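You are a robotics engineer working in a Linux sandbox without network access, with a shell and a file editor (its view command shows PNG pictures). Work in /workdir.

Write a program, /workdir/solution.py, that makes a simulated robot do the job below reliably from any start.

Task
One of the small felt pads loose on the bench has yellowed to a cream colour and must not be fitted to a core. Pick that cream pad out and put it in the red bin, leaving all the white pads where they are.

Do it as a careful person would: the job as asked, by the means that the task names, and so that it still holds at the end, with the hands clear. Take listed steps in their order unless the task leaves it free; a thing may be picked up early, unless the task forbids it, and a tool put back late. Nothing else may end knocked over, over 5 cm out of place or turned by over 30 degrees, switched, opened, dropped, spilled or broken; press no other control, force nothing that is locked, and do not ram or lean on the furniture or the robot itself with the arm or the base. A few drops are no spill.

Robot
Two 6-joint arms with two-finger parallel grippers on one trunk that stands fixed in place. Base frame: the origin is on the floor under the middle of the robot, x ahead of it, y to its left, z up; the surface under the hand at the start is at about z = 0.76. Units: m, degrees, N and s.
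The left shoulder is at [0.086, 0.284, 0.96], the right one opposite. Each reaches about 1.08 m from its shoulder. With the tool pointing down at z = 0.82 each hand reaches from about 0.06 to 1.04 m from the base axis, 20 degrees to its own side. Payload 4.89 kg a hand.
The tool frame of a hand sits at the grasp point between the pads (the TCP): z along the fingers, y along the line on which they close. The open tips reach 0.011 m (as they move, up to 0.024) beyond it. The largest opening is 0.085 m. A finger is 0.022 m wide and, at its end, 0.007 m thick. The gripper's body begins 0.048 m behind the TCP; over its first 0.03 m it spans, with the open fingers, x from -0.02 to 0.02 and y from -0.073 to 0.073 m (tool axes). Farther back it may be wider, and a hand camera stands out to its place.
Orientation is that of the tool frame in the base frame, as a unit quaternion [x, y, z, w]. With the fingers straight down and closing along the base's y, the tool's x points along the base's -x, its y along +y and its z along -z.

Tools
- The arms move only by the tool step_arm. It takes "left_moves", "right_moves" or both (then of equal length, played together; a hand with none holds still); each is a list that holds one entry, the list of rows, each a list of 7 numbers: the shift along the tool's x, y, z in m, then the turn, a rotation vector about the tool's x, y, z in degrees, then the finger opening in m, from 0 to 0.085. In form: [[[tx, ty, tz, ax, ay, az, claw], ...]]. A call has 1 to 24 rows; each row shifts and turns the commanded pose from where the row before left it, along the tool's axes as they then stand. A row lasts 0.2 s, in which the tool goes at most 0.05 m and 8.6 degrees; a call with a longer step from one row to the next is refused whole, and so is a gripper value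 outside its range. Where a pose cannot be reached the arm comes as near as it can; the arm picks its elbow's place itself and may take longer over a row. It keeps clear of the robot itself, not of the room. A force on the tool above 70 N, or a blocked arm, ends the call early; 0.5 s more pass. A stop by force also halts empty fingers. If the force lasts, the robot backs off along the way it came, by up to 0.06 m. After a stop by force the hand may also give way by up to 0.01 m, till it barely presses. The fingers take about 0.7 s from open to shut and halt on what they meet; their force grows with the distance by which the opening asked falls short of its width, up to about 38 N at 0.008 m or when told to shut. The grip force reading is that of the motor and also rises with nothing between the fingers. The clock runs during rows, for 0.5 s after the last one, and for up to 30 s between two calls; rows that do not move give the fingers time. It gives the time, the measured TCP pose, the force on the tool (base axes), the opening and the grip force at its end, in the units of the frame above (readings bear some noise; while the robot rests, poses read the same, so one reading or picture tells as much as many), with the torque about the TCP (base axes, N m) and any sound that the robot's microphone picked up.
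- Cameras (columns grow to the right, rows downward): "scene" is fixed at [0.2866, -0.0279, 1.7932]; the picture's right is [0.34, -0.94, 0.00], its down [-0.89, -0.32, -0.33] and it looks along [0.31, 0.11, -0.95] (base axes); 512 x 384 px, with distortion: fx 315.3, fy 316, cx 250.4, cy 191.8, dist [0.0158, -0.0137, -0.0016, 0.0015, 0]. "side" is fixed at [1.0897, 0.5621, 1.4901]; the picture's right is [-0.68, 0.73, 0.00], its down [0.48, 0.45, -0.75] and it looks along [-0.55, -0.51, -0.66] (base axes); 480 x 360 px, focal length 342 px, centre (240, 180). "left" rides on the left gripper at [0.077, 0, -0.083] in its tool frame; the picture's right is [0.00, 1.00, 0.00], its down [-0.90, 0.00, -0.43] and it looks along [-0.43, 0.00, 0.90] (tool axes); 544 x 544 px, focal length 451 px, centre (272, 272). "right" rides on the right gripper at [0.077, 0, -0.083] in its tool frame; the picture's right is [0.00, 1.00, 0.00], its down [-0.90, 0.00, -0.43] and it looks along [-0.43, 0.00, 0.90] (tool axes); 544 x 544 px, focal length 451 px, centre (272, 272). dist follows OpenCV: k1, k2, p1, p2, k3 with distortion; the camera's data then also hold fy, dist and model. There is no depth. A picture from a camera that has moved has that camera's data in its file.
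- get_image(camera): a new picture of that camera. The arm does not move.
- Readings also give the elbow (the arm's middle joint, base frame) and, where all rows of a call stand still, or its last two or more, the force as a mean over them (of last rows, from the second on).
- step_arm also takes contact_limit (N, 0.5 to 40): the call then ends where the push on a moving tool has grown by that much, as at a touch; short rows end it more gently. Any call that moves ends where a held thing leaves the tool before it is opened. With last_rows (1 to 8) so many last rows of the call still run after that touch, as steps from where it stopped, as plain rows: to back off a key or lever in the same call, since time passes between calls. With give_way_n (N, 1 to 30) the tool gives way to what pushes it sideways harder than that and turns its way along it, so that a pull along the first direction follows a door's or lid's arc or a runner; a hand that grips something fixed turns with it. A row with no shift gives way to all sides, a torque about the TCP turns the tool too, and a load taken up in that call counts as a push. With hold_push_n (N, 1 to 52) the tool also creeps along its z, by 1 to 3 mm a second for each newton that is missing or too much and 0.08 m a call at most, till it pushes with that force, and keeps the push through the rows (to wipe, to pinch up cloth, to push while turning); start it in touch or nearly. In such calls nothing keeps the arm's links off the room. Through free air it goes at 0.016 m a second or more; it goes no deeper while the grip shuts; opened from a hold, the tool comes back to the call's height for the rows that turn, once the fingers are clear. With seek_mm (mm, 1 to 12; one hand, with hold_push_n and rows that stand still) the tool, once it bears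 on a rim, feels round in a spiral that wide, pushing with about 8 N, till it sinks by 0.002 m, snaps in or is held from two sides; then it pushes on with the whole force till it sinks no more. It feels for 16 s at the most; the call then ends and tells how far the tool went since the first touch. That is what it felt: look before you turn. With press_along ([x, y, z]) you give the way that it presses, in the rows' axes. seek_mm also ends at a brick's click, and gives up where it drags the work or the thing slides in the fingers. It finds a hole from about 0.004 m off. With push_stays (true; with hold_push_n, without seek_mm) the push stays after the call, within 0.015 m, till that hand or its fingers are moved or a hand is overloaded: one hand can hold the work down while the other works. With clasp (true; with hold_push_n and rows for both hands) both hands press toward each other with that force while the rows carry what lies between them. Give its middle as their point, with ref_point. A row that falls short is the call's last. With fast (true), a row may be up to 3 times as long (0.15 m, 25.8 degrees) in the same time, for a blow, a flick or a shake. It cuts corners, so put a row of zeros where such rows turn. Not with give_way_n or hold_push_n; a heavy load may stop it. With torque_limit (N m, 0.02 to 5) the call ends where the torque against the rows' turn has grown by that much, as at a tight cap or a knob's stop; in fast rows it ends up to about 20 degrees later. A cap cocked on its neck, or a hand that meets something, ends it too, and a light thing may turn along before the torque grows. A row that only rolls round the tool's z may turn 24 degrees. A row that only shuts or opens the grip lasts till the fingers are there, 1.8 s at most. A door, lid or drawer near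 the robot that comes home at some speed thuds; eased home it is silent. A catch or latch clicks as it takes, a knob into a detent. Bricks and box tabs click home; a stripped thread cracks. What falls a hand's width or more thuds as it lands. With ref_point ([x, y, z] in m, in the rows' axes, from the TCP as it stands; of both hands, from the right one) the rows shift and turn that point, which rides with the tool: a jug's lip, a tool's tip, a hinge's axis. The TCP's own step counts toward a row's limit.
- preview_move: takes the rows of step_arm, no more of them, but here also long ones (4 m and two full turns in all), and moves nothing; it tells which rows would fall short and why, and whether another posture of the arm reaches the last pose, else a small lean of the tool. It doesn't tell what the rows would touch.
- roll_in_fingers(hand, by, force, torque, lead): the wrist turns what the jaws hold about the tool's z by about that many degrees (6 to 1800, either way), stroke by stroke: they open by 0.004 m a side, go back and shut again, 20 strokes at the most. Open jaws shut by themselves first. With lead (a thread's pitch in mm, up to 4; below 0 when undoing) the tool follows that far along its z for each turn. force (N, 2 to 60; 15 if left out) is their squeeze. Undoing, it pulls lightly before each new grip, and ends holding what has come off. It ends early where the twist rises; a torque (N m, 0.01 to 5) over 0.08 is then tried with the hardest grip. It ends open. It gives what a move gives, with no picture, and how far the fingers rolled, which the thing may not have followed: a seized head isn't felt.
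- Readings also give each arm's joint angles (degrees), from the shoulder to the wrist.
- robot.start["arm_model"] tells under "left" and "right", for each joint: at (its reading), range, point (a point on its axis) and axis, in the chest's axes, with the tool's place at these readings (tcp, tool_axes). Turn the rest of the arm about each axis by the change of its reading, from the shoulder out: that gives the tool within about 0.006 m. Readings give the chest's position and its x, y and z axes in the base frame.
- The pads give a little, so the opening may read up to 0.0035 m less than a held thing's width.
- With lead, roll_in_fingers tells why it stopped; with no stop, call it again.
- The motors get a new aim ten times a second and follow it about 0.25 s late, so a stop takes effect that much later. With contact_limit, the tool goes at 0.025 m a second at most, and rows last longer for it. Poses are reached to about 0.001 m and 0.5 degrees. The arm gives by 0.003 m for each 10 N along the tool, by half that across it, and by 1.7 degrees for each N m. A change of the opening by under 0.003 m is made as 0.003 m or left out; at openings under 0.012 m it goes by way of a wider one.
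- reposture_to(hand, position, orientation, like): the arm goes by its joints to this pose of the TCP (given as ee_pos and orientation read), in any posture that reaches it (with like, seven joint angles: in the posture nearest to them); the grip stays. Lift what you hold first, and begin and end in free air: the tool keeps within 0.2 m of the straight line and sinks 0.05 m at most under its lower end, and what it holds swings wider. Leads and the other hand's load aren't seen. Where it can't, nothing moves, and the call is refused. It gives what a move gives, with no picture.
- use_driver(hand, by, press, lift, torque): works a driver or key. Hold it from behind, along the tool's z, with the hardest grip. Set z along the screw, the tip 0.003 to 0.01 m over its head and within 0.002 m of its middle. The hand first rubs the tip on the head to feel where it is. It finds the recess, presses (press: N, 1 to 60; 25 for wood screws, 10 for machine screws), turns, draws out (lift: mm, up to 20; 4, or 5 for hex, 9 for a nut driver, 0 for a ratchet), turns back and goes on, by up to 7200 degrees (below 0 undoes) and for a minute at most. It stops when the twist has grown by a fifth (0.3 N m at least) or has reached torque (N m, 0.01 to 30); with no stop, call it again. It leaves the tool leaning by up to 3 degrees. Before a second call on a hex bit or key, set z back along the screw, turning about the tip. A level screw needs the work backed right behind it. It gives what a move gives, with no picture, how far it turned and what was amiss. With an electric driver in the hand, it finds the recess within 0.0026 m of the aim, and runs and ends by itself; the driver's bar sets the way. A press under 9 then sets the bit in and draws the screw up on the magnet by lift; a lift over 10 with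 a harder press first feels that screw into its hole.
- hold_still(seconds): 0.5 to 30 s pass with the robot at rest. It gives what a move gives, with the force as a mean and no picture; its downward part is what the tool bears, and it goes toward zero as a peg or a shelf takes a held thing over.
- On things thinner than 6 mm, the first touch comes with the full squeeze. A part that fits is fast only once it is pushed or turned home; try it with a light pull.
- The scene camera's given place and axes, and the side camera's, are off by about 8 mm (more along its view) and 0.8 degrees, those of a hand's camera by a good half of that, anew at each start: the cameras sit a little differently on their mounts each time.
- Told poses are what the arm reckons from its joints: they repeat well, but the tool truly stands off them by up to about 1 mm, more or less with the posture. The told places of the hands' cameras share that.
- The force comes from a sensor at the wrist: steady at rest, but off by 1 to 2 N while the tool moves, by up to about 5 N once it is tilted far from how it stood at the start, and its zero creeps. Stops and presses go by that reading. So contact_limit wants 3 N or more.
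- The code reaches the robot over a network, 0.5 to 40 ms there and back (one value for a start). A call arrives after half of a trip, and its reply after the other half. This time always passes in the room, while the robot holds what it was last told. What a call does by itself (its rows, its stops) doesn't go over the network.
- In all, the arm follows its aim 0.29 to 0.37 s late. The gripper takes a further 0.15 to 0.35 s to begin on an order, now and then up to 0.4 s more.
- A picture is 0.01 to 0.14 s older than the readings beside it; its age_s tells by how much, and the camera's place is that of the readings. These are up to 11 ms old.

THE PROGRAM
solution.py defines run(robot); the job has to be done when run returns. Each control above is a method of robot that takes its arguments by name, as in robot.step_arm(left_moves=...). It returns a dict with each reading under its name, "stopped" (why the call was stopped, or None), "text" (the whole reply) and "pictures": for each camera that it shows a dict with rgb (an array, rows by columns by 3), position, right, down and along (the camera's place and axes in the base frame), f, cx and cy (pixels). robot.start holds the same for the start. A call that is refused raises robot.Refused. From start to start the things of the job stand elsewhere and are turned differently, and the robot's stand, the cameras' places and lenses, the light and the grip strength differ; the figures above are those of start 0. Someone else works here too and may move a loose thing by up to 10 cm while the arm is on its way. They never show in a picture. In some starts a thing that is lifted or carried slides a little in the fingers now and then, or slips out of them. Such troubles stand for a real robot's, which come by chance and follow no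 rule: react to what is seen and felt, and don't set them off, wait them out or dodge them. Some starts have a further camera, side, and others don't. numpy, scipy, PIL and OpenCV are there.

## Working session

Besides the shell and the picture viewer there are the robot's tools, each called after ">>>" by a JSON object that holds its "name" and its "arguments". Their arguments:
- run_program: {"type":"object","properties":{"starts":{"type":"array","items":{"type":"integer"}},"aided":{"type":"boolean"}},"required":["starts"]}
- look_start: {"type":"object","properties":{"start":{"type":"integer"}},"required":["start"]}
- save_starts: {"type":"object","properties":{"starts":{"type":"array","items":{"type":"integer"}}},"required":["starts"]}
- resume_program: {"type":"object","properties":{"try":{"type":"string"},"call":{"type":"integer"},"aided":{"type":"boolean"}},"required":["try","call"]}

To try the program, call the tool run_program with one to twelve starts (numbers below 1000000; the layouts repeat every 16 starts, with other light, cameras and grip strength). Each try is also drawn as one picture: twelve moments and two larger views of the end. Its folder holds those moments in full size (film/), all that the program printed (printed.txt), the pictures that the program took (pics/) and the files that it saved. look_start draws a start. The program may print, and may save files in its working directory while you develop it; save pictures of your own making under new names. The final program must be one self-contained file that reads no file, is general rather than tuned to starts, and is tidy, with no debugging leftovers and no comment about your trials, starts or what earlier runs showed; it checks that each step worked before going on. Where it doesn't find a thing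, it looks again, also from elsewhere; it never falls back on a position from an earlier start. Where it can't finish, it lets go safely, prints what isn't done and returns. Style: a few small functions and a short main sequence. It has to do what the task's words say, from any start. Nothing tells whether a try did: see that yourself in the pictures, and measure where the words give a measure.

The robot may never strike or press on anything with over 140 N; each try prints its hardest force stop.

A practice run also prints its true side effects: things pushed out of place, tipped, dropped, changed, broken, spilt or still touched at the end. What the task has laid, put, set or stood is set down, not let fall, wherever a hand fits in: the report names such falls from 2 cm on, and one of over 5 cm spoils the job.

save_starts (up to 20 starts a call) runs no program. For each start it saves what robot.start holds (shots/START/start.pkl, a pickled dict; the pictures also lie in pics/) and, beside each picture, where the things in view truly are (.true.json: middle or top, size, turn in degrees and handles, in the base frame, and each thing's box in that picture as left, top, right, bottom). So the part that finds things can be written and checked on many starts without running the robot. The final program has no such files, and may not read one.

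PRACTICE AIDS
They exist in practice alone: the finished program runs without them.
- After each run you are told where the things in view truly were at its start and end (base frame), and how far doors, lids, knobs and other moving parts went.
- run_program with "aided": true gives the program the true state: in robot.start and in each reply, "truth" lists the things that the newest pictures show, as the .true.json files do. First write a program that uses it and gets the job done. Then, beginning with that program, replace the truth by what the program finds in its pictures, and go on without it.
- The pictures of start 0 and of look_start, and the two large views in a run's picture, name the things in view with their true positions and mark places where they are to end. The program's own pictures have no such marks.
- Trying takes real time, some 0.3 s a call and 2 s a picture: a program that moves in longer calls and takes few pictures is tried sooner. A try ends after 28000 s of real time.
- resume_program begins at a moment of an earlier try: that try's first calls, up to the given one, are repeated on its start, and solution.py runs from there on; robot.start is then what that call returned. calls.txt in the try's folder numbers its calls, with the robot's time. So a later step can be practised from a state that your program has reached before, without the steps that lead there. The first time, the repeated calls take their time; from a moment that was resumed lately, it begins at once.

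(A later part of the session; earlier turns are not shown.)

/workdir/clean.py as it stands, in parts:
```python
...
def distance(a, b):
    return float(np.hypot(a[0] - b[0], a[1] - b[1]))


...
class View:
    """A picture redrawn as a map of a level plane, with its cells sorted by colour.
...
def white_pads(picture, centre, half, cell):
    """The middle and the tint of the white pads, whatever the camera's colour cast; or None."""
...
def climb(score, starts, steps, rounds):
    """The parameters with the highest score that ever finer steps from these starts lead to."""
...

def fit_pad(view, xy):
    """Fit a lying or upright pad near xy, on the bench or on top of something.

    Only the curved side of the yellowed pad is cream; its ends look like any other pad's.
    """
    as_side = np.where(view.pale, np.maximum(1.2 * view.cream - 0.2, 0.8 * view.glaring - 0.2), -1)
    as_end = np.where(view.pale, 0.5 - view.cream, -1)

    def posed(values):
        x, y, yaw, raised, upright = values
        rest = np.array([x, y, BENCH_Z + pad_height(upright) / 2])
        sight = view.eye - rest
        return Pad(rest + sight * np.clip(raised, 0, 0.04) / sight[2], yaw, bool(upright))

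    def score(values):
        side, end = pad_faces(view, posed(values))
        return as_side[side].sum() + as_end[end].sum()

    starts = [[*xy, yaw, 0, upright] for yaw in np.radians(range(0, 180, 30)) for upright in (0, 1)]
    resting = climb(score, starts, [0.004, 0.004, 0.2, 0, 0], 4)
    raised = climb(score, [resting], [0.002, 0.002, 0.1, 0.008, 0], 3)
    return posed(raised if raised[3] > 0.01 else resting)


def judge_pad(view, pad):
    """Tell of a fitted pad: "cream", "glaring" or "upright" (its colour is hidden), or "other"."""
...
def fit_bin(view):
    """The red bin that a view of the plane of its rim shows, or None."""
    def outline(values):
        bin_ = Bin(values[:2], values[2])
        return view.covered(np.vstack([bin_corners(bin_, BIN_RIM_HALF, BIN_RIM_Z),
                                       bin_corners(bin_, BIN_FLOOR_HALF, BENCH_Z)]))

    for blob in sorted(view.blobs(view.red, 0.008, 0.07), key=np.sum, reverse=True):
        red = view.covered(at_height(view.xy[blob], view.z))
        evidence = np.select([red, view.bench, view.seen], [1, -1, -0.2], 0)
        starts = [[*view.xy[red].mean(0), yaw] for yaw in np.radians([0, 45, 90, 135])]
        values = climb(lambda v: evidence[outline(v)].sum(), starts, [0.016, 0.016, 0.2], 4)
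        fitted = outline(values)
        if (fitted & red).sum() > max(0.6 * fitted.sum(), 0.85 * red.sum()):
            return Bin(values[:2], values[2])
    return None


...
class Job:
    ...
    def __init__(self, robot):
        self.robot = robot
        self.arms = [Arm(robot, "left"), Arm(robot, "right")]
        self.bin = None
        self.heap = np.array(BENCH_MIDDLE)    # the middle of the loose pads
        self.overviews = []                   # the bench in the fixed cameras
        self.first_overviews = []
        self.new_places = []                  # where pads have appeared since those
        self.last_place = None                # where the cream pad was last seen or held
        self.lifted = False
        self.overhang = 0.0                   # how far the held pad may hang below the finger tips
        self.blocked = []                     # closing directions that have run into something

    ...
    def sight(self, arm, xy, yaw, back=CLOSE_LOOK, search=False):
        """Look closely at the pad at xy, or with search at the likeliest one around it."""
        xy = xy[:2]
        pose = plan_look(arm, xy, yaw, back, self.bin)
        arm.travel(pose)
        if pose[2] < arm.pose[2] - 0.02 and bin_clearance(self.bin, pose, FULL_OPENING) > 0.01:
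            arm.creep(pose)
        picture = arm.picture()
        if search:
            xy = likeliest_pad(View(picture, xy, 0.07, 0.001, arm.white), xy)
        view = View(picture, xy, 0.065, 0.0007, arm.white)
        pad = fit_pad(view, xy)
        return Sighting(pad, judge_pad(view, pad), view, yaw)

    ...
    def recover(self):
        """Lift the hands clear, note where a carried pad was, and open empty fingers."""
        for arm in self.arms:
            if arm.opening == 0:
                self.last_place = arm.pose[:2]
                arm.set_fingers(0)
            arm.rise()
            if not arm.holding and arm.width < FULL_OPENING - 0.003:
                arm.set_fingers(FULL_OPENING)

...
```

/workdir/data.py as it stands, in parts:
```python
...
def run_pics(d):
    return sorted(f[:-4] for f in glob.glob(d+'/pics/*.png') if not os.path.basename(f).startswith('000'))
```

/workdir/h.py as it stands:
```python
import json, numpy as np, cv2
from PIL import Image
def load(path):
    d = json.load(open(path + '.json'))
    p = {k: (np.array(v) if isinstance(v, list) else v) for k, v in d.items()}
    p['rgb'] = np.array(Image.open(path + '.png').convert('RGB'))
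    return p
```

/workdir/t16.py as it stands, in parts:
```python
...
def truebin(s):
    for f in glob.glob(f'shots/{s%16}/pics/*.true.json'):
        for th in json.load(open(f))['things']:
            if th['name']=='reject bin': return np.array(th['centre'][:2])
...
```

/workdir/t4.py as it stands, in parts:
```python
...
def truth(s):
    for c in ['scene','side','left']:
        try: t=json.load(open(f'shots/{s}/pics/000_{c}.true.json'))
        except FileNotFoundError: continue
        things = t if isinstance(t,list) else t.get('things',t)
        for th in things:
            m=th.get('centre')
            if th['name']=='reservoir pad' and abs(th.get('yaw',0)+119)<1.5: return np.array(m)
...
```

```bash
cd /workdir && cat t17.py && ls && ls shots | head -80 | tr '\n' ' ' && python - <<'E'
import glob, json
f=sorted(glob.glob('shots/*/pics/*scene*.true.json'))
print(len(f))
d=json.load(open(f[0]))
print(type(d)); print(str(d)[:1500])
E
```

```text
from t16 import *
_climb=S.climb; last=[]
def climb(*a):
    r=_climb(*a); last.append(r); return r
S.climb=climb
def one(d):
    s=int(d.split('start')[1]); t=truth(s%16); b=truebin(s); white=None; raised=[]; ratio=[]
    for f in [f for f in run_pics(d) if f.endswith('left')]:
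        p=load(f)
        if white is None:
            r=S.white_pads(p,t[:2]+[-0.13,-0.09],0.3,0.0015); white=r[1] if r else None; continue
        if S.distance(p['position'],t)<0.13 and p['position'][2]<1.0 and len(raised)<2:
            v=S.View(p,t,0.065,0.0007,white); pad=S.fit_pad(v,t[:2])
            if S.judge_pad(v,pad)!='other': raised.append(round(last[-1][3]*1000))
        elif S.distance(p['position'],b)<0.15 and p['position'][2]<1.05 and not ratio:
            v=S.View(p,b,0.25,0.002,white,S.BIN_RIM_Z); S.fit_bin(v); q=last[-1]; bn=S.Bin(q[:2],q[2])
            fit=v.covered(np.vstack([S.bin_corners(bn,S.BIN_RIM_HALF,S.BIN_RIM_Z),S.bin_corners(bn,S.BIN_FLOOR_HALF,S.BENCH_Z)]))
            red=v.covered(S.at_height(v.xy[max(v.blobs(v.red,0.008,0.07),key=np.sum)],v.z)); ratio.append(round(float(red.sum()/(fit&v.seen).sum())**0.5,3))
    return s,raised,ratio
if __name__=='__main__':
    with Pool(2) as P: R=P.map(one,sorted(glob.glob('runs/02[089]_*')+glob.glob('runs/01[2689]_*')+glob.glob('runs/006_*')))
    print(sorted((r[2][0],r[1],r[0]) for r in R if r[2]))
    print([(r[0],r[1]) for r in R if not r[2]])
allpads.npy
binfit.png
c.py
clean.py
clean_v1.py
clean_v2.py
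collect_tail.py
crop222.png
crop_000_scene.png
crop_000_side.png
crop_004_scene.png
crop_005_side.png
data.py
dbg222.png
dbg_tail.py
drop_tail.py
ev.py
ev2.py
ev3.py
feats.pkl
final_bins.png
force_tail.py
h.py
m.py
neg.png
noside_tail.py
pics
runs
s318.png
s367.png
scat.png
sheet.png
sheet.py
sheetA.png
sheetB.png
sheetC.png
shots
solution.py
start0
sum.py
t1.py
t10.py
t11.py
t12.py
t13.py
t14.py
t15.py
t16.py
t17.py
t2.py
t3.py
t4.py
t5.py
t6.py
t7.py
t8.py
t9.py
y.py
y2.py
z.py
0 1 10 100 101 102 103 104 105 106 107 108 109 11 110 111 112 113 114 115 116 117 118 119 12 13 14 15 2 3 300 301 302 303 304 305 306 307 308 309 310 311 312 313 314 315 316 317 318 319 320 321 322 323 324 325 326 327 328 329 330 331 332 333 334 335 336 337 338 339 340 341 342 343 344 345 346 347 348 349 156
<class 'dict'>
{'time_s': 0.0, 'things': [{'name': 'reservoir pad', 'centre': [0.912, 0.247, 0.769], 'size': [0.032, 0.018, 0.03], 'yaw': -119.0, 'tilt': 90, 'foot_top_z': [0.76, 0.778], 'box': [231, 108, 242, 119]}, {'name': 'reject bin', 'centre': [0.507, -0.175, 0.802], 'size': [0.153, 0.203, 0.085], 'yaw': -52.0, 'tilt': 0, 'foot_top_z': [0.76, 0.845], 'box': [283, 213, 358, 294]}, {'name': 'reservoir pad', 'centre': [0.75, 0.29, 0.775], 'size': [0.032, 0.018, 0.03], 'yaw': -90.0, 'tilt': 0, 'foot_top_z': [0.76, 0.79], 'box': [205, 141, 214, 151]}, {'name': 'wick sleeve', 'centre': [0.797, 0.406, 0.773], 'size': [0.005, 0.005, 0.02], 'yaw': -102.0, 'tilt': 85, 'foot_top_z': [0.769, 0.777]}, {'name': 'wick sleeve', 'centre': [0.798, 0.411, 0.773], 'size': [0.005, 0.005, 0.02], 'yaw': -104.0, 'tilt': 85, 'foot_top_z': [0.769, 0.777]}, {'name': 'wick sleeve', 'centre': [0.801, 0.42, 0.77], 'size': [0.005, 0.005, 0.02], 'yaw': -105.0, 'tilt': 87, 'foot_top_z': [0.766, 0.773]}, {'name': 'wick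 sleeve', 'centre': [0.797, 0.426, 0.766], 'size': [0.005, 0.005, 0.02], 'yaw': -14.0, 'tilt': 102, 'foot_top_z': [0.762, 0.771]}, {'name': 'wick sleeve', 'centre': [0.79, 0.494, 0.776], 'size': [0.005, 0.005, 0.02], 'yaw': 18.0, 'tilt': 115, 'foot_top_z': [0.769, 0.783]}, {'name': 'wick sleeve', 'centre': [0.794, 0.446, 0.765], 'size': [0.005, 0.005, 0.02], 'yaw': -50.0, 'tilt': 90, 'foot_top_z': [0.762, 0.767]}, {'name': 'wick sleeve', 'centre': [0.797, 0.442, 0.765], 'size': [0.005, 0.005, 0.02], 'yaw
```

```bash
cd /workdir && cat data.py | head -60; cat t16.py; python - <<'E'
import glob, json, collections
z=collections.Counter()
for s in range(16):
    f=glob.glob(f'shots/{s}/pics/*scene*.true.json')[0]
    d=json.load(open(f))
    names=collections.Counter(t['name'] for t in d['things'])
    t=d['things'][0]
    print(s,t['name'],t['centre'],t['tilt'],t['foot_top_z'], max(x['foot_top_z'][0] for x in d['things'] if x['name']=='reservoir pad'))
E
```

```text
import glob, json, pickle, os, re
from h import *
from t4 import truth
def all_pads():
    """All pads relative to the cream pad."""
    out=[]
    for s in list(range(16))+list(range(300,400)):
        c=truth(s%16)
        for f in glob.glob(f'shots/{s}/pics/*.true.json'):
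            for th in json.load(open(f))['things']:
                if th['name']=='reservoir pad':
                    r=np.array(th['centre'])-[c[0],c[1],0]
                    if all(np.linalg.norm(r-o[:3])>0.008 for o in out): out.append(np.array([*r,th['yaw']]))
    return np.array(out)
if not os.path.exists('allpads.npy'): np.save('allpads.npy', all_pads())
PADS=np.load('allpads.npy')
def run_pics(d):
    return sorted(f[:-4] for f in glob.glob(d+'/pics/*.png') if not os.path.basename(f).startswith('000'))
from data import *
import clean as S, sys
from multiprocessing import Pool
def truebin(s):
    for f in glob.glob(f'shots/{s%16}/pics/*.true.json'):
        for th in json.load(open(f))['things']:
            if th['name']=='reject bin': return np.array(th['centre'][:2])
def one(d):
    s=int(d.split('start')[1]); t=truth(s%16); b=truebin(s); out=[]
    for cam in ('left','right'):
        white=None
        for f in [f for f in run_pics(d) if f.endswith(cam)]:
            p=load(f)
            if white is None:
                r=S.white_pads(p,t[:2]+[-0.13,-0.09],0.3,0.0015); white=r[1] if r else None; continue
            if S.distance(p['position'],b)>0.2 and np.linalg.norm(np.array(S.project(p,np.array([[*b,0.76]]))).ravel()-272)>60: continue
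            v=S.View(p,b,0.25,0.002,white,S.BIN_RIM_Z); r=S.fit_bin(v)
            out.append((f,white.round(2).tolist(),round(p['position'][2],2),None if r is None else round(S.distance(r.xy,b),3),[round(v.area(x),3) for x in v.blobs(v.red,0.001,1)]))
    return out
if __name__=='__main__':
    with Pool(2) as P: R=sum(P.map(one,sorted(glob.glob('runs/02[089]_*')+glob.glob('runs/01[89]_*'))),[])
    print(len(R),'max err',max(r[3] for r in R if r[3] is not None))
    for r in R:
        if r[3] is None or r[3]>0.012: print(r)
0 reservoir pad [0.912, 0.247, 0.769] 90 [0.76, 0.778] 0.76
1 reservoir pad [0.862, 0.246, 0.769] 90 [0.76, 0.778] 0.76
2 reservoir pad [0.912, 0.196, 0.769] 90 [0.76, 0.778] 0.76
3 reservoir pad [0.862, 0.196, 0.769] 90 [0.76, 0.778] 0.76
4 reservoir pad [0.912, 0.196, 0.769] 90 [0.76, 0.778] 0.76
5 reservoir pad [0.912, 0.246, 0.769] 90 [0.76, 0.778] 0.76
6 reservoir pad [0.912, 0.247, 0.769] 90 [0.76, 0.778] 0.76
7 reservoir pad [0.912, 0.246, 0.769] 90 [0.76, 0.778] 0.76
8 reservoir pad [0.912, 0.196, 0.769] 90 [0.76, 0.778] 0.76
9 reservoir pad [0.912, 0.246, 0.769] 90 [0.76, 0.778] 0.76
10 reservoir pad [0.962, 0.196, 0.769] 90 [0.76, 0.778] 0.76
11 reservoir pad [0.962, 0.196, 0.769] 90 [0.76, 0.778] 0.76
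12 reservoir pad [0.862, 0.196, 0.769] 90 [0.76, 0.778] 0.76
13 reservoir pad [0.862, 0.196, 0.769] 90 [0.76, 0.778] 0.76
14 reservoir pad [0.862, 0.197, 0.769] 90 [0.76, 0.778] 0.76
15 reservoir pad [0.962, 0.247, 0.769] 90 [0.76, 0.778] 0.76
```

```bash
cd /workdir && time python t17.py
```

```text
[(0.958, [0, 0], 1634), (0.975, [0, 0], 2161), (0.977, [0, 0], 221), (0.98, [0, 0], 1668), (0.98, [0, 0], 2107), (0.981, [0, 0], 3010), (0.982, [0, 0], 212), (0.984, [0, 0], 398), (0.985, [0, 0], 246), (0.985, [0, 0], 398), (0.988, [0, 0], 420), (0.988, [0, 0], 1600), (0.991, [0, 0], 3027), (0.994, [0, 0], 102), (0.994, [0, 0], 2045), (0.995, [0, 0], 1719), (0.996, [0, 0], 210), (0.997, [0, 0], 3096), (1.0, [0, 0], 2119), (1.001, [0, 0], 3044), (1.002, [0, 0], 2028), (1.007, [0, 0], 1787), (1.008, [0, 0], 214), (1.008, [0, 0], 216), (1.011, [0, 0], 1702), (1.013, [0, 0], 213), (1.013, [0, 0], 222), (1.014, [0, 0], 1617), (1.015, [0, 0], 237), (1.018, [0, 0], 325), (1.025, [0, 0], 373), (1.026, [0, 0], 220), (1.026, [0, 0], 312), (1.026, [0, 0], 312), (1.026, [0, 0], 375), (1.027, [0, 0], 1736), (1.028, [2, 0], 2062), (1.036, [0, 0], 3078), (1.039, [0, 0], 219), (1.041, [0, 0], 2011), (1.046, [0, 0], 336), (1.053, [0, 0], 379), (1.053, [0, 0], 1685), (1.06, [0, 0], 1651), (1.063, [0, 0], 117), (1.068, [2, 0], 208), (1.101, [10, 4], 3061), (1.105, [10, 8], 2144)]
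[(318, []), (367, [0, 0]), (400, [0, 0]), (402, [0, 0]), (406, [0, 0]), (407, [0, 0]), (359, [0, 0]), (361, [0, 0]), (367, [0, 0]), (426, [0, 0]), (1753, [0, 0]), (1770, [4, 0]), (2079, [0, 0]), (2090, [0, 0]), (2137, [0, 0]), (2191, [0, 0])]
real	0m11.418s
user	0m21.239s
sys	0m0.922s
```

```bash
cd /workdir && cp clean.py clean_v3.py && python - <<'E'
s=open('clean.py').read()
def rep(a,b):
    global s
    assert s.count(a)==1,(a,s.count(a))
    s=s.replace(a,b)
rep('''def fit_pad(view, xy):
    """Fit a lying or upright pad near xy, on the bench or on top of something.
''','''def fit_pad(view, xy, may_be_raised):
    """Fit a lying or upright pad near xy, on the bench or, if it may be, on top of something.
''')
rep('''    raised = climb(score, [resting], [0.002, 0.002, 0.1, 0.008, 0], 3)
''','''    raised = climb(score, [resting], [0.002, 0.002, 0.1, 0.008, 0], 3) if may_be_raised else resting
''')
rep('''0.85 * red.sum()):''','''0.72 * red.sum()):''')
rep('''        self.lifted = False
''','''        self.lifted = False
        self.upset = False                    # a step has failed: the pad may lie on top of something
''')
rep('''        pad = fit_pad(view, xy)
''','''        pad = fit_pad(view, xy, self.upset)
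''')
rep('''        """Lift the hands clear, note where a carried pad was, and open empty fingers."""
''','''        """Lift the hands clear, note where a carried pad was, and open empty fingers."""
        self.upset = True
''')
open('clean.py','w').write(s)
E
cat > t18.py <<'E'
from t16 import *
import collections
def off(p,d):
    q=dict(p); q['position']=np.array(p['position'])-d*np.array(p['along']); return q
DS=[-0.015,-0.008,0,0.008,0.015]
def one(d):
    s=int(d.split('start')[1]); t=truth(s%16); b=truebin(s); white=None; pads=[]; bins=[]; n=0
    for f in [f for f in run_pics(d) if f.endswith('left')]:
        p=load(f)
        if white is None:
            r=S.white_pads(p,t[:2]+[-0.13,-0.09],0.3,0.0015); white=r[1] if r else None; continue
        if S.distance(p['position'],t)<0.13 and p['position'][2]<1.0 and n<2:
            n+=1; row=[]
            for e in DS:
                v=S.View(off(p,e),t,0.065,0.0007,white); pad=S.fit_pad(v,t[:2],False); row.append(S.judge_pad(v,pad))
            pads.append(row)
        elif S.distance(p['position'],b)<0.15 and p['position'][2]<1.05 and not bins:
            for e in DS:
                r=S.fit_bin(S.View(off(p,e),b,0.25,0.002,white,S.BIN_RIM_Z)); bins.append(None if r is None else round(1000*S.distance(r.xy,b)))
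    return s,pads,bins
if __name__=='__main__':
    with Pool(2) as P: R=P.map(one,sorted(glob.glob('runs/02[089]_*')))
    for r in R: print(r[0],[''.join(x[0] for x in row) for row in r[1]],r[2])
E
time python t18.py
```

```text
1600 ['ccccc', 'ccccc'] [5, 3, 3, 4, 6]
1617 ['ccccc', 'ccccc'] [6, 5, 2, 5, 8]
1634 ['ccccc', 'ccccc'] [8, 3, 2, 4, 6]
1651 ['ccccc', 'ccccc'] [5, 5, 6, 5, 5]
1668 ['ccccc', 'ccccc'] [8, 4, 4, 7, 9]
1685 ['ccccc', 'ccccc'] [7, 8, 11, 11, 5]
1702 ['ccccc', 'ccccc'] [4, 5, 7, 8, 7]
1719 ['ccccc', 'ccccc'] [11, 8, 6, 4, 5]
1736 ['ccccc', 'ccccc'] [6, 4, 5, 7, 10]
1753 ['ccccc', 'ccccc'] []
1770 ['ccccc', 'ccccc'] []
1787 ['ccccc', 'ccccc'] [5, 5, 7, 8, 10]
2011 ['ccccc', 'ccccc'] [6, 8, 7, 6, 5]
2028 ['ccccc', 'ccccc'] [4, 5, 2, 1, 2]
2045 ['ccccc', 'ccccc'] [5, 5, 5, 5, 6]
2062 ['ccccc', 'ccccc'] [9, 6, 4, 4, 0]
2079 ['ccccc', 'ccccc'] []
2090 ['ccccc', 'ccccc'] []
2107 ['ccccc', 'ccccc'] [5, 5, 3, 5, 5]
2119 ['ccccc', 'ccccc'] [9, 8, 8, 11, 11]
2137 ['ccccc', 'ccccc'] []
2144 ['ccccc', 'ccccc'] [10, 13, 12, 10, None]
2161 ['ccccc', 'ccccc'] [10, 6, 7, 8, 8]
2191 ['ccccc', 'ccccc'] []
3010 ['ccccc', 'ccccc'] [7, 6, 5, 5, 5]
3027 ['ccccc', 'ccccc'] [8, 4, 3, 3, 2]
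3044 ['ccccc', 'ccccc'] [4, 2, 2, 4, 5]
3061 ['ccccc', 'ccccc'] [9, 13, 13, 13, None]
3078 ['ccccc', 'ccccc'] [2, 5, 9, 8, 7]
3096 ['ccccc', 'ccccc'] [4, 5, 4, 5, 9]
real	0m17.399s
user	0m31.767s
sys	0m0.541s
```

```bash
cd /workdir && cat > t19.py <<'E'
from t16 import *
import clean_v3 as O
def one(s):
    st=pickle.load(open(f'shots/{s}/start.pkl','rb')); b=truebin(s); out=[]
    for cam in sorted(set(st['pictures'])-{'left','right'}):
        p=st['pictures'][cam]
        _,white=S.white_pads(p,S.BENCH_MIDDLE,S.BENCH_HALF,0.0025) or (None,(0,0))
        v=S.View(p,S.BENCH_MIDDLE,S.BENCH_HALF,0.004,white,S.BIN_RIM_Z)
        n,o=S.fit_bin(v),O.fit_bin(v)
        out.append((s,cam,None if n is None else round(S.distance(n.xy,b),3),None if o is None else round(S.distance(o.xy,b),3)))
    return out
if __name__=='__main__':
    with Pool(2) as P: R=sum(P.map(one,sorted(int(x) for x in os.listdir('shots'))),[])
    print(len(R),'differ:',[r for r in R if r[2]!=r[3]])
    print('none',sum(r[2] is None for r in R),'max',max(r[2] for r in R if r[2] is not None))
E
time python t19.py; cp clean.py solution.py; diff clean_v3.py solution.py
```

```text
312 differ: []
none 2 max 0.036
283,284c283,284
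< def fit_pad(view, xy):
<     """Fit a lying or upright pad near xy, on the bench or on top of something.
---
> def fit_pad(view, xy, may_be_raised):
>     """Fit a lying or upright pad near xy, on the bench or, if it may be, on top of something.
303c303
<     raised = climb(score, [resting], [0.002, 0.002, 0.1, 0.008, 0], 3)
---
>     raised = climb(score, [resting], [0.002, 0.002, 0.1, 0.008, 0], 3) if may_be_raised else resting
357c357
<         if (fitted & red).sum() > max(0.6 * fitted.sum(), 0.85 * red.sum()):
---
>         if (fitted & red).sum() > max(0.6 * fitted.sum(), 0.72 * red.sum()):
593a594
>         self.upset = False                    # a step has failed: the pad may lie on top of something
663c664
<         pad = fit_pad(view, xy)
---
>         pad = fit_pad(view, xy, self.upset)
833a835
>         self.upset = True
real	0m35.705s
user	1m1.073s
sys	0m8.051s
```

>>> {"name": "run_program", "arguments": {"starts": [2144,3061]}}

```text
start 2144: the program ran to its end; ended at 53 s after 29 calls; force stops 0; side effects: none; picture: runs/030_start2144/film.png
truly, at the start (base frame, m): reservoir pad middle [0.912, 0.247, 0.769], turned -119.0 degrees; reject bin middle [0.507, -0.175, 0.802], turned -52.0 degrees
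truly, at the end (base frame, m): reservoir pad middle [0.513, -0.184, 0.772], turned 127.0 degrees; reject bin middle [0.507, -0.175, 0.802], turned -52.0 degrees; bench scale tare button middle [0.624, -0.485, 0.779], slid to -0.0 (shut 0.0, open 0.002); batch card middle [0.66, -0.63, 0.761], turned -86.0 degrees
truly, parts that move: bench scale tare button slides from 0 (shut) to 2 (open) mm: -0 at the start, -0 to -0 on the way, -0 at the end
The cream pad is in the red bin.

start 3061: the program ran to its end; ended at 52 s after 29 calls; force stops 0; side effects: none; picture: runs/030_start3061/film.png
truly, at the start (base frame, m): reservoir pad middle [0.912, 0.247, 0.769], turned -119.0 degrees; reject bin middle [0.627, -0.162, 0.802], turned 147.0 degrees; reservoir pad middle [0.75, 0.29, 0.775], turned -90.0 degrees; reservoir pad middle [0.74, 0.24, 0.769], turned -90.0 degrees; reservoir pad middle [0.752, 0.182, 0.769], turned 35.0 degrees; reservoir pad middle [0.788, 0.217, 0.769], turned 100.0 degrees; reservoir pad middle [0.812, 0.276, 0.769], turned -46.0 degrees; wick sleeve middle [0.797, 0.406, 0.773], turned -102.0 degrees; wick sleeve middle [0.798, 0.411, 0.773], turned -104.0 degrees; reservoir pad middle [0.829, 0.305, 0.769], turned -30.0 degrees; reservoir pad middle [0.75, 0.13, 0.769], turned -90.0 degrees; wick sleeve middle [0.801, 0.42, 0.77], turned -105.0 degrees; reservoir pad middle [0.832, 0.342, 0.769], turned 5.0 degrees; wick sleeve middle [0.811, 0.414, 0.768], turned -56.0 degrees; wick sleeve middle [0.812, 0.404, 0.765], turned -45.0 degrees; wick sleeve middle [0.808, 0.427, 0.768], turned -23.0 degrees
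truly, at the end (base frame, m): reservoir pad middle [0.639, -0.157, 0.772], turned 150.0 degrees; reject bin middle [0.627, -0.162, 0.802], turned 147.0 degrees; bench scale tare button middle [0.624, -0.485, 0.779], slid to -0.0 (shut 0.0, open 0.002); batch card middle [0.66, -0.63, 0.761], turned -86.0 degrees
truly, parts that move: bench scale tare button slides from 0 (shut) to 2 (open) mm: -0 at the start, -0 to -0 on the way, -0 at the end
The cream pad is in the red bin.
```

>>> {"name": "run_program", "arguments": {"starts": [4000,4017,4034,4051,4068,4085,4102,4119]}}

```text
start 4000: the program ran to its end; ended at 51 s after 31 calls; force stops 0; side effects: none; picture: runs/031_start4000/film.png
truly, at the start (base frame, m): reservoir pad middle [0.912, 0.246, 0.769], turned -119.0 degrees; reject bin middle [0.507, -0.175, 0.802], turned -52.0 degrees; bench scale middle [0.71, -0.43, 0.769], turned -90.0 degrees; bench scale tare button middle [0.624, -0.485, 0.779], slid to -0.0 (shut 0.0, open 0.002); reservoir pad middle [0.74, 0.24, 0.769], turned -90.0 degrees; reservoir pad middle [0.75, 0.29, 0.775], turned -90.0 degrees; reservoir pad middle [0.752, 0.182, 0.769], turned 35.0 degrees; reservoir pad middle [0.75, 0.13, 0.769], turned -90.0 degrees; reservoir pad middle [0.788, 0.217, 0.769], turned 100.0 degrees; reservoir pad middle [0.74, 0.02, 0.769], turned -90.0 degrees; reservoir pad middle [0.76, 0.08, 0.769], turned -90.0 degrees; reservoir pad middle [0.812, 0.276, 0.769], turned -46.0 degrees; reservoir pad middle [0.805, 0.168, 0.769], turned 60.0 degrees; reservoir pad middle [0.835, 0.208, 0.769], turned 20.0 degrees; reservoir pad middle [0.829, 0.305, 0.769], turned -30.0 degrees
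truly, at the end (base frame, m): reservoir pad middle [0.51, -0.181, 0.772], turned 127.0 degrees; reject bin middle [0.507, -0.175, 0.802], turned -52.0 degrees; bench scale tare button middle [0.624, -0.485, 0.779], slid to -0.0 (shut 0.0, open 0.002); batch card middle [0.66, -0.63, 0.761], turned -86.0 degrees
truly, parts that move: bench scale tare button slides from 0 (shut) to 2 (open) mm: -0 at the start, -0 to -0 on the way, -0 at the end
The cream pad is in the red bin.

start 4017: the program ran to its end; ended at 55 s after 30 calls; force stops 0; side effects: none; picture: runs/031_start4017/film.png
truly, at the start (base frame, m): reservoir pad middle [0.862, 0.246, 0.769], turned -119.0 degrees; reject bin middle [0.737, -0.215, 0.802], turned -108.0 degrees; reservoir pad middle [0.7, 0.29, 0.775], turned -90.0 degrees; reservoir pad middle [0.69, 0.24, 0.769], turned -90.0 degrees; wick sleeve middle [0.747, 0.405, 0.773], turned -102.0 degrees; wick sleeve middle [0.743, 0.398, 0.769], turned -87.0 degrees; wick sleeve middle [0.748, 0.41, 0.773], turned -104.0 degrees; wick sleeve middle [0.744, 0.402, 0.768], turned -84.0 degrees; reservoir pad middle [0.762, 0.276, 0.769], turned -46.0 degrees; reservoir pad middle [0.779, 0.305, 0.769], turned -30.0 degrees; wick sleeve middle [0.751, 0.419, 0.77], turned -105.0 degrees; reservoir pad middle [0.782, 0.342, 0.769], turned 5.0 degrees; reservoir pad middle [0.738, 0.217, 0.769], turned 100.0 degrees; wick sleeve middle [0.737, 0.431, 0.767], turned -20.0 degrees; wick sleeve middle [0.741, 0.429, 0.767], turned -20.0 degrees; wick sleeve middle [0.747, 0.426, 0.766], turned -14.0 degrees
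truly, at the end (base frame, m): reservoir pad middle [0.738, -0.192, 0.772], turned 78.0 degrees; reject bin middle [0.737, -0.215, 0.802], turned -108.0 degrees; bench scale tare button middle [0.574, -0.485, 0.779], slid to -0.0 (shut 0.0, open 0.002); batch card middle [0.61, -0.63, 0.761], turned -86.0 degrees; bench scale middle [0.66, -0.43, 0.769], turned -90.0 degrees; rubber stamp middle [0.73, -0.63, 0.799], turned -90.0 degrees
truly, parts that move: bench scale tare button slides from 0 (shut) to 2 (open) mm: -0 at the start, -0 to -0 on the way, -0 at the end
The cream pad is in the red bin.

start 4034: the program ran to its end; ended at 55 s after 29 calls; force stops 0; side effects: none; picture: runs/031_start4034/film.png
truly, at the start (base frame, m): reservoir pad middle [0.912, 0.196, 0.769], turned -119.0 degrees; reject bin middle [0.56, -0.213, 0.802], turned 164.0 degrees; bench scale middle [0.71, -0.48, 0.769], turned -90.0 degrees; bench scale tare button middle [0.624, -0.535, 0.779], slid to -0.0 (shut 0.0, open 0.002); reservoir pad middle [0.75, 0.24, 0.775], turned -90.0 degrees; reservoir pad middle [0.74, 0.19, 0.769], turned -90.0 degrees
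truly, at the end (base frame, m): reservoir pad middle [0.566, -0.211, 0.772], turned 159.0 degrees; reject bin middle [0.56, -0.213, 0.802], turned 164.0 degrees; bench scale tare button middle [0.624, -0.535, 0.779], slid to -0.0 (shut 0.0, open 0.002); batch card middle [0.66, -0.68, 0.761], turned -86.0 degrees; bench scale middle [0.71, -0.48, 0.769], turned -90.0 degrees
truly, parts that move: bench scale tare button slides from 0 (shut) to 2 (open) mm: -0 at the start, -0 to -0 on the way, -0 at the end
The cream pad is in the red bin.

start 4051: the program ran to its end; ended at 52 s after 29 calls; force stops 0; side effects: none; picture: runs/031_start4051/film.png
truly, at the start (base frame, m): reservoir pad middle [0.862, 0.196, 0.769], turned -119.0 degrees; reject bin middle [0.516, -0.19, 0.802], turned -73.0 degrees; reservoir pad middle [0.7, 0.24, 0.775], turned -90.0 degrees; wick sleeve middle [0.747, 0.355, 0.773], turned -102.0 degrees; wick sleeve middle [0.748, 0.36, 0.773], turned -104.0 degrees; wick sleeve middle [0.751, 0.369, 0.77], turned -105.0 degrees; reservoir pad middle [0.69, 0.19, 0.769], turned -90.0 degrees; wick sleeve middle [0.747, 0.376, 0.766], turned -14.0 degrees; wick sleeve middle [0.761, 0.364, 0.768], turned -56.0 degrees; wick sleeve middle [0.758, 0.377, 0.768], turned -23.0 degrees; wick sleeve middle [0.744, 0.396, 0.765], turned -50.0 degrees; wick sleeve middle [0.747, 0.392, 0.765], turned -50.0 degrees; wick sleeve middle [0.752, 0.377, 0.765], turned -15.0 degrees; wick sleeve middle [0.74, 0.444, 0.776], turned 18.0 degrees; wick sleeve middle [0.751, 0.389, 0.765], turned -50.0 degrees; wick sleeve middle [0.762, 0.354, 0.765], turned -45.0 degrees
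truly, at the end (base frame, m): reservoir pad middle [0.511, -0.192, 0.772], turned 112.0 degrees; reject bin middle [0.516, -0.19, 0.802], turned -73.0 degrees; bench scale tare button middle [0.574, -0.535, 0.779], slid to -0.0 (shut 0.0, open 0.002); batch card middle [0.61, -0.68, 0.761], turned -86.0 degrees; bench scale middle [0.66, -0.48, 0.769], turned -90.0 degrees
truly, parts that move: bench scale tare button slides from 0 (shut) to 2 (open) mm: -0 at the start, -0 to -0 on the way, -0 at the end
The cream pad is in the red bin.

start 4068: the program ran to its end; ended at 55 s after 29 calls; force stops 0; side effects: none; picture: runs/031_start4068/film.png
truly, at the start (base frame, m): reservoir pad middle [0.912, 0.197, 0.769], turned -119.0 degrees; reject bin middle [0.663, -0.18, 0.802], turned -171.0 degrees; reservoir pad middle [0.75, 0.24, 0.775], turned -90.0 degrees; reservoir pad middle [0.74, 0.19, 0.769], turned -90.0 degrees; reservoir pad middle [0.752, 0.132, 0.769], turned 35.0 degrees; reservoir pad middle [0.74, -0.03, 0.769], turned -90.0 degrees; reservoir pad middle [0.788, 0.167, 0.769], turned 100.0 degrees; reservoir pad middle [0.75, 0.08, 0.769], turned -90.0 degrees; reservoir pad middle [0.812, 0.226, 0.769], turned -46.0 degrees
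truly, at the end (base frame, m): reservoir pad middle [0.663, -0.186, 0.772], turned 180.0 degrees; reject bin middle [0.663, -0.18, 0.802], turned -171.0 degrees; bench scale tare button middle [0.624, -0.535, 0.779], slid to -0.0 (shut 0.0, open 0.002); batch card middle [0.66, -0.68, 0.761], turned -86.0 degrees; bench scale middle [0.71, -0.48, 0.769], turned -90.0 degrees
truly, parts that move: bench scale tare button slides from 0 (shut) to 2 (open) mm: -0 at the start, -0 to -0 on the way, -0 at the end
The cream pad is in the red bin.

start 4085: the program ran to its end; ended at 53 s after 29 calls; force stops 0; side effects: none; picture: runs/031_start4085/film.png
truly, at the start (base frame, m): reservoir pad middle [0.912, 0.246, 0.769], turned -119.0 degrees; reject bin middle [0.627, -0.162, 0.802], turned 147.0 degrees; reservoir pad middle [0.75, 0.29, 0.775], turned -90.0 degrees; reservoir pad middle [0.74, 0.24, 0.769], turned -90.0 degrees; reservoir pad middle [0.74, 0.02, 0.769], turned -90.0 degrees; reservoir pad middle [0.752, 0.182, 0.769], turned 35.0 degrees; reservoir pad middle [0.788, 0.217, 0.769], turned 100.0 degrees; wick sleeve middle [0.797, 0.405, 0.773], turned -102.0 degrees; wick sleeve middle [0.798, 0.41, 0.773], turned -104.0 degrees; reservoir pad middle [0.812, 0.276, 0.769], turned -46.0 degrees; wick sleeve middle [0.801, 0.419, 0.77], turned -105.0 degrees; reservoir pad middle [0.829, 0.305, 0.769], turned -30.0 degrees; reservoir pad middle [0.75, 0.13, 0.769], turned -90.0 degrees; wick sleeve middle [0.811, 0.414, 0.768], turned -56.0 degrees; reservoir pad middle [0.832, 0.342, 0.769], turned 5.0 degrees; wick sleeve middle [0.812, 0.404, 0.765], turned -45.0 degrees
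truly, at the end (base frame, m): reservoir pad middle [0.628, -0.159, 0.772], turned 150.0 degrees; reject bin middle [0.627, -0.162, 0.802], turned 147.0 degrees; bench scale tare button middle [0.624, -0.485, 0.779], slid to -0.0 (shut 0.0, open 0.002); batch card middle [0.66, -0.63, 0.761], turned -86.0 degrees
truly, parts that move: bench scale tare button slides from 0 (shut) to 2 (open) mm: -0 at the start, -0 to -0 on the way, -0 at the end
The cream pad is in the red bin.

start 4102: the program ran to its end; ended at 52 s after 29 calls; force stops 0; side effects: none; picture: runs/031_start4102/film.png
truly, at the start (base frame, m): reservoir pad middle [0.912, 0.247, 0.769], turned -119.0 degrees; reject bin middle [0.626, -0.146, 0.802], turned 130.0 degrees; reservoir pad middle [0.74, 0.24, 0.769], turned -90.0 degrees; reservoir pad middle [0.75, 0.29, 0.775], turned -90.0 degrees; reservoir pad middle [0.752, 0.182, 0.769], turned 35.0 degrees; reservoir pad middle [0.74, 0.02, 0.769], turned -90.0 degrees; bench scale middle [0.71, -0.43, 0.769], turned -90.0 degrees; reservoir pad middle [0.75, 0.13, 0.769], turned -90.0 degrees; bench scale tare button middle [0.624, -0.485, 0.779], slid to -0.0 (shut 0.0, open 0.002); reservoir pad middle [0.788, 0.217, 0.769], turned 100.0 degrees; reservoir pad middle [0.76, 0.08, 0.769], turned -90.0 degrees
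truly, at the end (base frame, m): reservoir pad middle [0.627, -0.14, 0.772], turned 135.0 degrees; reject bin middle [0.626, -0.146, 0.802], turned 130.0 degrees; bench scale tare button middle [0.624, -0.485, 0.779], slid to -0.0 (shut 0.0, open 0.002); batch card middle [0.66, -0.63, 0.761], turned -86.0 degrees
truly, parts that move: bench scale tare button slides from 0 (shut) to 2 (open) mm: -0 at the start, -0 to -0 on the way, -0 at the end
The cream pad is in the red bin.

start 4119: the program ran to its end; ended at 113 s after 60 calls; force stops 0; side effects: none; picture: runs/031_start4119/film.png
truly, at the start (base frame, m): reservoir pad middle [0.912, 0.246, 0.769], turned -119.0 degrees; reject bin middle [0.831, -0.134, 0.802], turned -82.0 degrees; reservoir pad middle [0.74, 0.02, 0.769], turned -90.0 degrees; bench scale middle [0.71, -0.43, 0.769], turned -90.0 degrees; bench scale tare button middle [0.624, -0.485, 0.779], slid to -0.0 (shut 0.0, open 0.002); reservoir pad middle [0.8, 0.03, 0.769], turned 70.0 degrees
truly, at the end (base frame, m): reservoir pad middle [0.827, -0.141, 0.772], turned -85.0 degrees; reject bin middle [0.831, -0.134, 0.802], turned -82.0 degrees; bench scale tare button middle [0.624, -0.485, 0.779], slid to -0.0 (shut 0.0, open 0.002); batch card middle [0.66, -0.63, 0.761], turned -86.0 degrees
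truly, parts that move: bench scale tare button slides from 0 (shut) to 2 (open) mm: -0 at the start, -0 to -0 on the way, -0 at the end
The cream pad is in the red bin.
```

>>> {"name": "run_program", "arguments": {"starts": [4136,4153,4170,4187,4204,4221,4238,4255]}}

```text
start 4136: the program ran to its end; ended at 54 s after 30 calls; force stops 0; side effects: none; picture: runs/032_start4136/film.png
truly, at the start (base frame, m): reservoir pad middle [0.912, 0.197, 0.769], turned -119.0 degrees; reject bin middle [0.569, -0.171, 0.802], turned 147.0 degrees; reservoir pad middle [0.75, 0.24, 0.775], turned -90.0 degrees; reservoir pad middle [0.74, 0.19, 0.769], turned -90.0 degrees; reservoir pad middle [0.74, -0.03, 0.769], turned -90.0 degrees
truly, at the end (base frame, m): reservoir pad middle [0.582, -0.167, 0.772], turned 145.0 degrees; reject bin middle [0.569, -0.171, 0.802], turned 147.0 degrees; bench scale tare button middle [0.624, -0.535, 0.779], slid to -0.0 (shut 0.0, open 0.002); batch card middle [0.66, -0.68, 0.761], turned -86.0 degrees; bench scale middle [0.71, -0.48, 0.769], turned -90.0 degrees
truly, parts that move: bench scale tare button slides from 0 (shut) to 2 (open) mm: -0 at the start, -0 to -0 on the way, -0 at the end
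The cream pad is in the red bin.

start 4153: the program ran to its end; ended at 97 s after 54 calls; force stops 0; side effects: none; picture: runs/032_start4153/film.png
truly, at the start (base frame, m): reservoir pad middle [0.912, 0.247, 0.769], turned -119.0 degrees; reject bin middle [0.882, -0.181, 0.802], turned 175.0 degrees; bench scale tare button middle [0.624, -0.485, 0.779], slid to -0.0 (shut 0.0, open 0.002); bench scale middle [0.71, -0.43, 0.769], turned -90.0 degrees; reservoir pad middle [0.75, 0.29, 0.775], turned -90.0 degrees; reservoir pad middle [0.74, 0.24, 0.769], turned -90.0 degrees; reservoir pad middle [0.74, 0.02, 0.769], turned -90.0 degrees; reservoir pad middle [0.752, 0.182, 0.769], turned 35.0 degrees
truly, at the end (base frame, m): reservoir pad middle [0.885, -0.18, 0.772], turned -179.0 degrees; reject bin middle [0.882, -0.181, 0.802], turned 175.0 degrees; bench scale tare button middle [0.624, -0.485, 0.779], slid to -0.0 (shut 0.0, open 0.002); batch card middle [0.66, -0.63, 0.761], turned -86.0 degrees
truly, parts that move: bench scale tare button slides from 0 (shut) to 2 (open) mm: -0 at the start, -0 to -0 on the way, -0 at the end
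The cream pad is in the red bin.

start 4170: the program ran to its end; ended at 94 s after 54 calls; force stops 0; side effects: none; picture: runs/032_start4170/film.png
truly, at the start (base frame, m): reservoir pad middle [0.962, 0.196, 0.769], turned -119.0 degrees; reject bin middle [0.959, -0.222, 0.802], turned -142.0 degrees; reservoir pad middle [0.8, 0.24, 0.775], turned -90.0 degrees; reservoir pad middle [0.79, 0.19, 0.769], turned -90.0 degrees; reservoir pad middle [0.802, 0.132, 0.769], turned 35.0 degrees
truly, at the end (base frame, m): reservoir pad middle [0.958, -0.232, 0.772], turned -138.0 degrees; reject bin middle [0.959, -0.222, 0.802], turned -142.0 degrees; bench scale tare button middle [0.674, -0.535, 0.779], slid to -0.0 (shut 0.0, open 0.002)
truly, parts that move: bench scale tare button slides from 0 (shut) to 2 (open) mm: -0 at the start, -0 to -0 on the way, -0 at the end
The cream pad is in the red bin.

start 4187: the program ran to its end; ended at 53 s after 30 calls; force stops 0; side effects: none; picture: runs/032_start4187/film.png
truly, at the start (base frame, m): reservoir pad middle [0.962, 0.196, 0.769], turned -119.0 degrees; reject bin middle [0.677, -0.215, 0.802], turned 122.0 degrees; bench scale tare button middle [0.674, -0.535, 0.779], slid to -0.0 (shut 0.0, open 0.002); bench scale middle [0.76, -0.48, 0.769], turned -90.0 degrees
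truly, at the end (base frame, m): reservoir pad middle [0.684, -0.213, 0.772], turned 120.0 degrees; reject bin middle [0.677, -0.215, 0.802], turned 122.0 degrees; bench scale tare button middle [0.674, -0.535, 0.779], slid to -0.0 (shut 0.0, open 0.002)
truly, parts that move: bench scale tare button slides from 0 (shut) to 2 (open) mm: -0 at the start, -0 to -0 on the way, -0 at the end
The cream pad is in the red bin.

start 4204: the program ran to its end; ended at 52 s after 29 calls; force stops 0; side effects: none; picture: runs/032_start4204/film.png
truly, at the start (base frame, m): reservoir pad middle [0.862, 0.196, 0.769], turned -119.0 degrees; reject bin middle [0.623, -0.168, 0.802], turned 175.0 degrees; reservoir pad middle [0.7, 0.24, 0.775], turned -90.0 degrees; reservoir pad middle [0.69, 0.19, 0.769], turned -90.0 degrees; reservoir pad middle [0.702, 0.132, 0.769], turned 35.0 degrees; reservoir pad middle [0.738, 0.167, 0.769], turned 100.0 degrees; reservoir pad middle [0.7, 0.08, 0.769], turned -90.0 degrees; reservoir pad middle [0.762, 0.226, 0.769], turned -46.0 degrees; wick sleeve middle [0.747, 0.355, 0.773], turned -102.0 degrees; wick sleeve middle [0.748, 0.36, 0.773], turned -104.0 degrees; wick sleeve middle [0.737, 0.381, 0.767], turned -20.0 degrees; wick sleeve middle [0.741, 0.379, 0.767], turned -20.0 degrees; wick sleeve middle [0.751, 0.369, 0.77], turned -105.0 degrees; reservoir pad middle [0.779, 0.255, 0.769], turned -30.0 degrees; wick sleeve middle [0.732, 0.394, 0.765], turned -6.0 degrees; reservoir pad middle [0.782, 0.292, 0.769], turned 5.0 degrees
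truly, at the end (base frame, m): reservoir pad middle [0.627, -0.165, 0.772], turned 149.0 degrees; reject bin middle [0.623, -0.168, 0.802], turned 175.0 degrees; bench scale tare button middle [0.574, -0.535, 0.779], slid to -0.0 (shut 0.0, open 0.002); batch card middle [0.61, -0.68, 0.761], turned -86.0 degrees; bench scale middle [0.66, -0.48, 0.769], turned -90.0 degrees
truly, parts that move: bench scale tare button slides from 0 (shut) to 2 (open) mm: -0 at the start, -0 to -0 on the way, -0 at the end
The cream pad is in the red bin.

start 4221: the program ran to its end; ended at 55 s after 30 calls; force stops 0; side effects: none; picture: runs/032_start4221/film.png
truly, at the start (base frame, m): reservoir pad middle [0.862, 0.197, 0.769], turned -119.0 degrees; reject bin middle [0.546, -0.247, 0.802], turned 96.0 degrees; reservoir pad middle [0.69, -0.03, 0.769], turned -90.0 degrees; reservoir pad middle [0.69, 0.19, 0.769], turned -90.0 degrees; reservoir pad middle [0.75, -0.02, 0.769], turned 70.0 degrees; reservoir pad middle [0.7, 0.24, 0.775], turned -90.0 degrees; reservoir pad middle [0.71, 0.03, 0.769], turned -90.0 degrees; reservoir pad middle [0.702, 0.132, 0.769], turned 35.0 degrees; reservoir pad middle [0.7, 0.08, 0.769], turned -90.0 degrees; reservoir pad middle [0.738, 0.167, 0.769], turned 100.0 degrees; bench scale middle [0.66, -0.48, 0.769], turned -90.0 degrees; reservoir pad middle [0.755, 0.118, 0.769], turned 60.0 degrees
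truly, at the end (base frame, m): reservoir pad middle [0.542, -0.249, 0.772], turned 96.0 degrees; reject bin middle [0.546, -0.247, 0.802], turned 96.0 degrees; bench scale tare button middle [0.574, -0.535, 0.779], slid to -0.0 (shut 0.0, open 0.002); batch card middle [0.61, -0.68, 0.761], turned -86.0 degrees; bench scale middle [0.66, -0.48, 0.769], turned -90.0 degrees
truly, parts that move: bench scale tare button slides from 0 (shut) to 2 (open) mm: -0 at the start, -0 to -0 on the way, -0 at the end
The cream pad is in the red bin.

start 4238: the program ran to its end; ended at 53 s after 29 calls; force stops 0; side effects: none; picture: runs/032_start4238/film.png
truly, at the start (base frame, m): reservoir pad middle [0.862, 0.196, 0.769], turned -119.0 degrees; reject bin middle [0.621, -0.152, 0.802], turned 94.0 degrees; reservoir pad middle [0.7, 0.24, 0.775], turned -90.0 degrees; reservoir pad middle [0.69, 0.19, 0.769], turned -90.0 degrees; wick sleeve middle [0.747, 0.355, 0.773], turned -102.0 degrees; wick sleeve middle [0.748, 0.36, 0.773], turned -104.0 degrees; wick sleeve middle [0.751, 0.369, 0.77], turned -105.0 degrees; wick sleeve middle [0.761, 0.364, 0.768], turned -56.0 degrees; wick sleeve middle [0.752, 0.377, 0.765], turned -15.0 degrees; wick sleeve middle [0.747, 0.392, 0.765], turned -50.0 degrees; wick sleeve middle [0.758, 0.377, 0.768], turned -23.0 degrees; wick sleeve middle [0.762, 0.354, 0.765], turned -45.0 degrees; wick sleeve middle [0.74, 0.444, 0.776], turned 18.0 degrees; wick sleeve middle [0.756, 0.399, 0.768], turned -31.0 degrees; reservoir pad middle [0.762, 0.226, 0.769], turned -46.0 degrees; wick sleeve middle [0.76, 0.398, 0.769], turned -13.0 degrees
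truly, at the end (base frame, m): reservoir pad middle [0.624, -0.151, 0.772], turned 119.0 degrees; reject bin middle [0.621, -0.152, 0.802], turned 94.0 degrees; bench scale tare button middle [0.574, -0.535, 0.779], slid to -0.0 (shut 0.0, open 0.002); batch card middle [0.61, -0.68, 0.761], turned -86.0 degrees; bench scale middle [0.66, -0.48, 0.769], turned -90.0 degrees
truly, parts that move: bench scale tare button slides from 0 (shut) to 2 (open) mm: -0 at the start, -0 to -0 on the way, -0 at the end
The cream pad is in the red bin.

start 4255: the program ran to its end; ended at 101 s after 54 calls; force stops 0; side effects: none; picture: runs/032_start4255/film.png
truly, at the start (base frame, m): reservoir pad middle [0.962, 0.246, 0.769], turned -119.0 degrees; reject bin middle [0.954, -0.164, 0.802], turned -87.0 degrees; reservoir pad middle [0.79, 0.02, 0.769], turned -90.0 degrees; reservoir pad middle [0.79, 0.24, 0.769], turned -90.0 degrees; reservoir pad middle [0.8, 0.29, 0.775], turned -90.0 degrees; reservoir pad middle [0.802, 0.182, 0.769], turned 35.0 degrees
truly, at the end (base frame, m): reservoir pad middle [0.975, -0.132, 0.772], turned 91.0 degrees; reject bin middle [0.954, -0.164, 0.802], turned -87.0 degrees; bench scale tare button middle [0.674, -0.485, 0.779], slid to -0.0 (shut 0.0, open 0.002)
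truly, parts that move: bench scale tare button slides from 0 (shut) to 2 (open) mm: -0 at the start, -0 to -0 on the way, -0 at the end
The cream pad is in the red bin.
```

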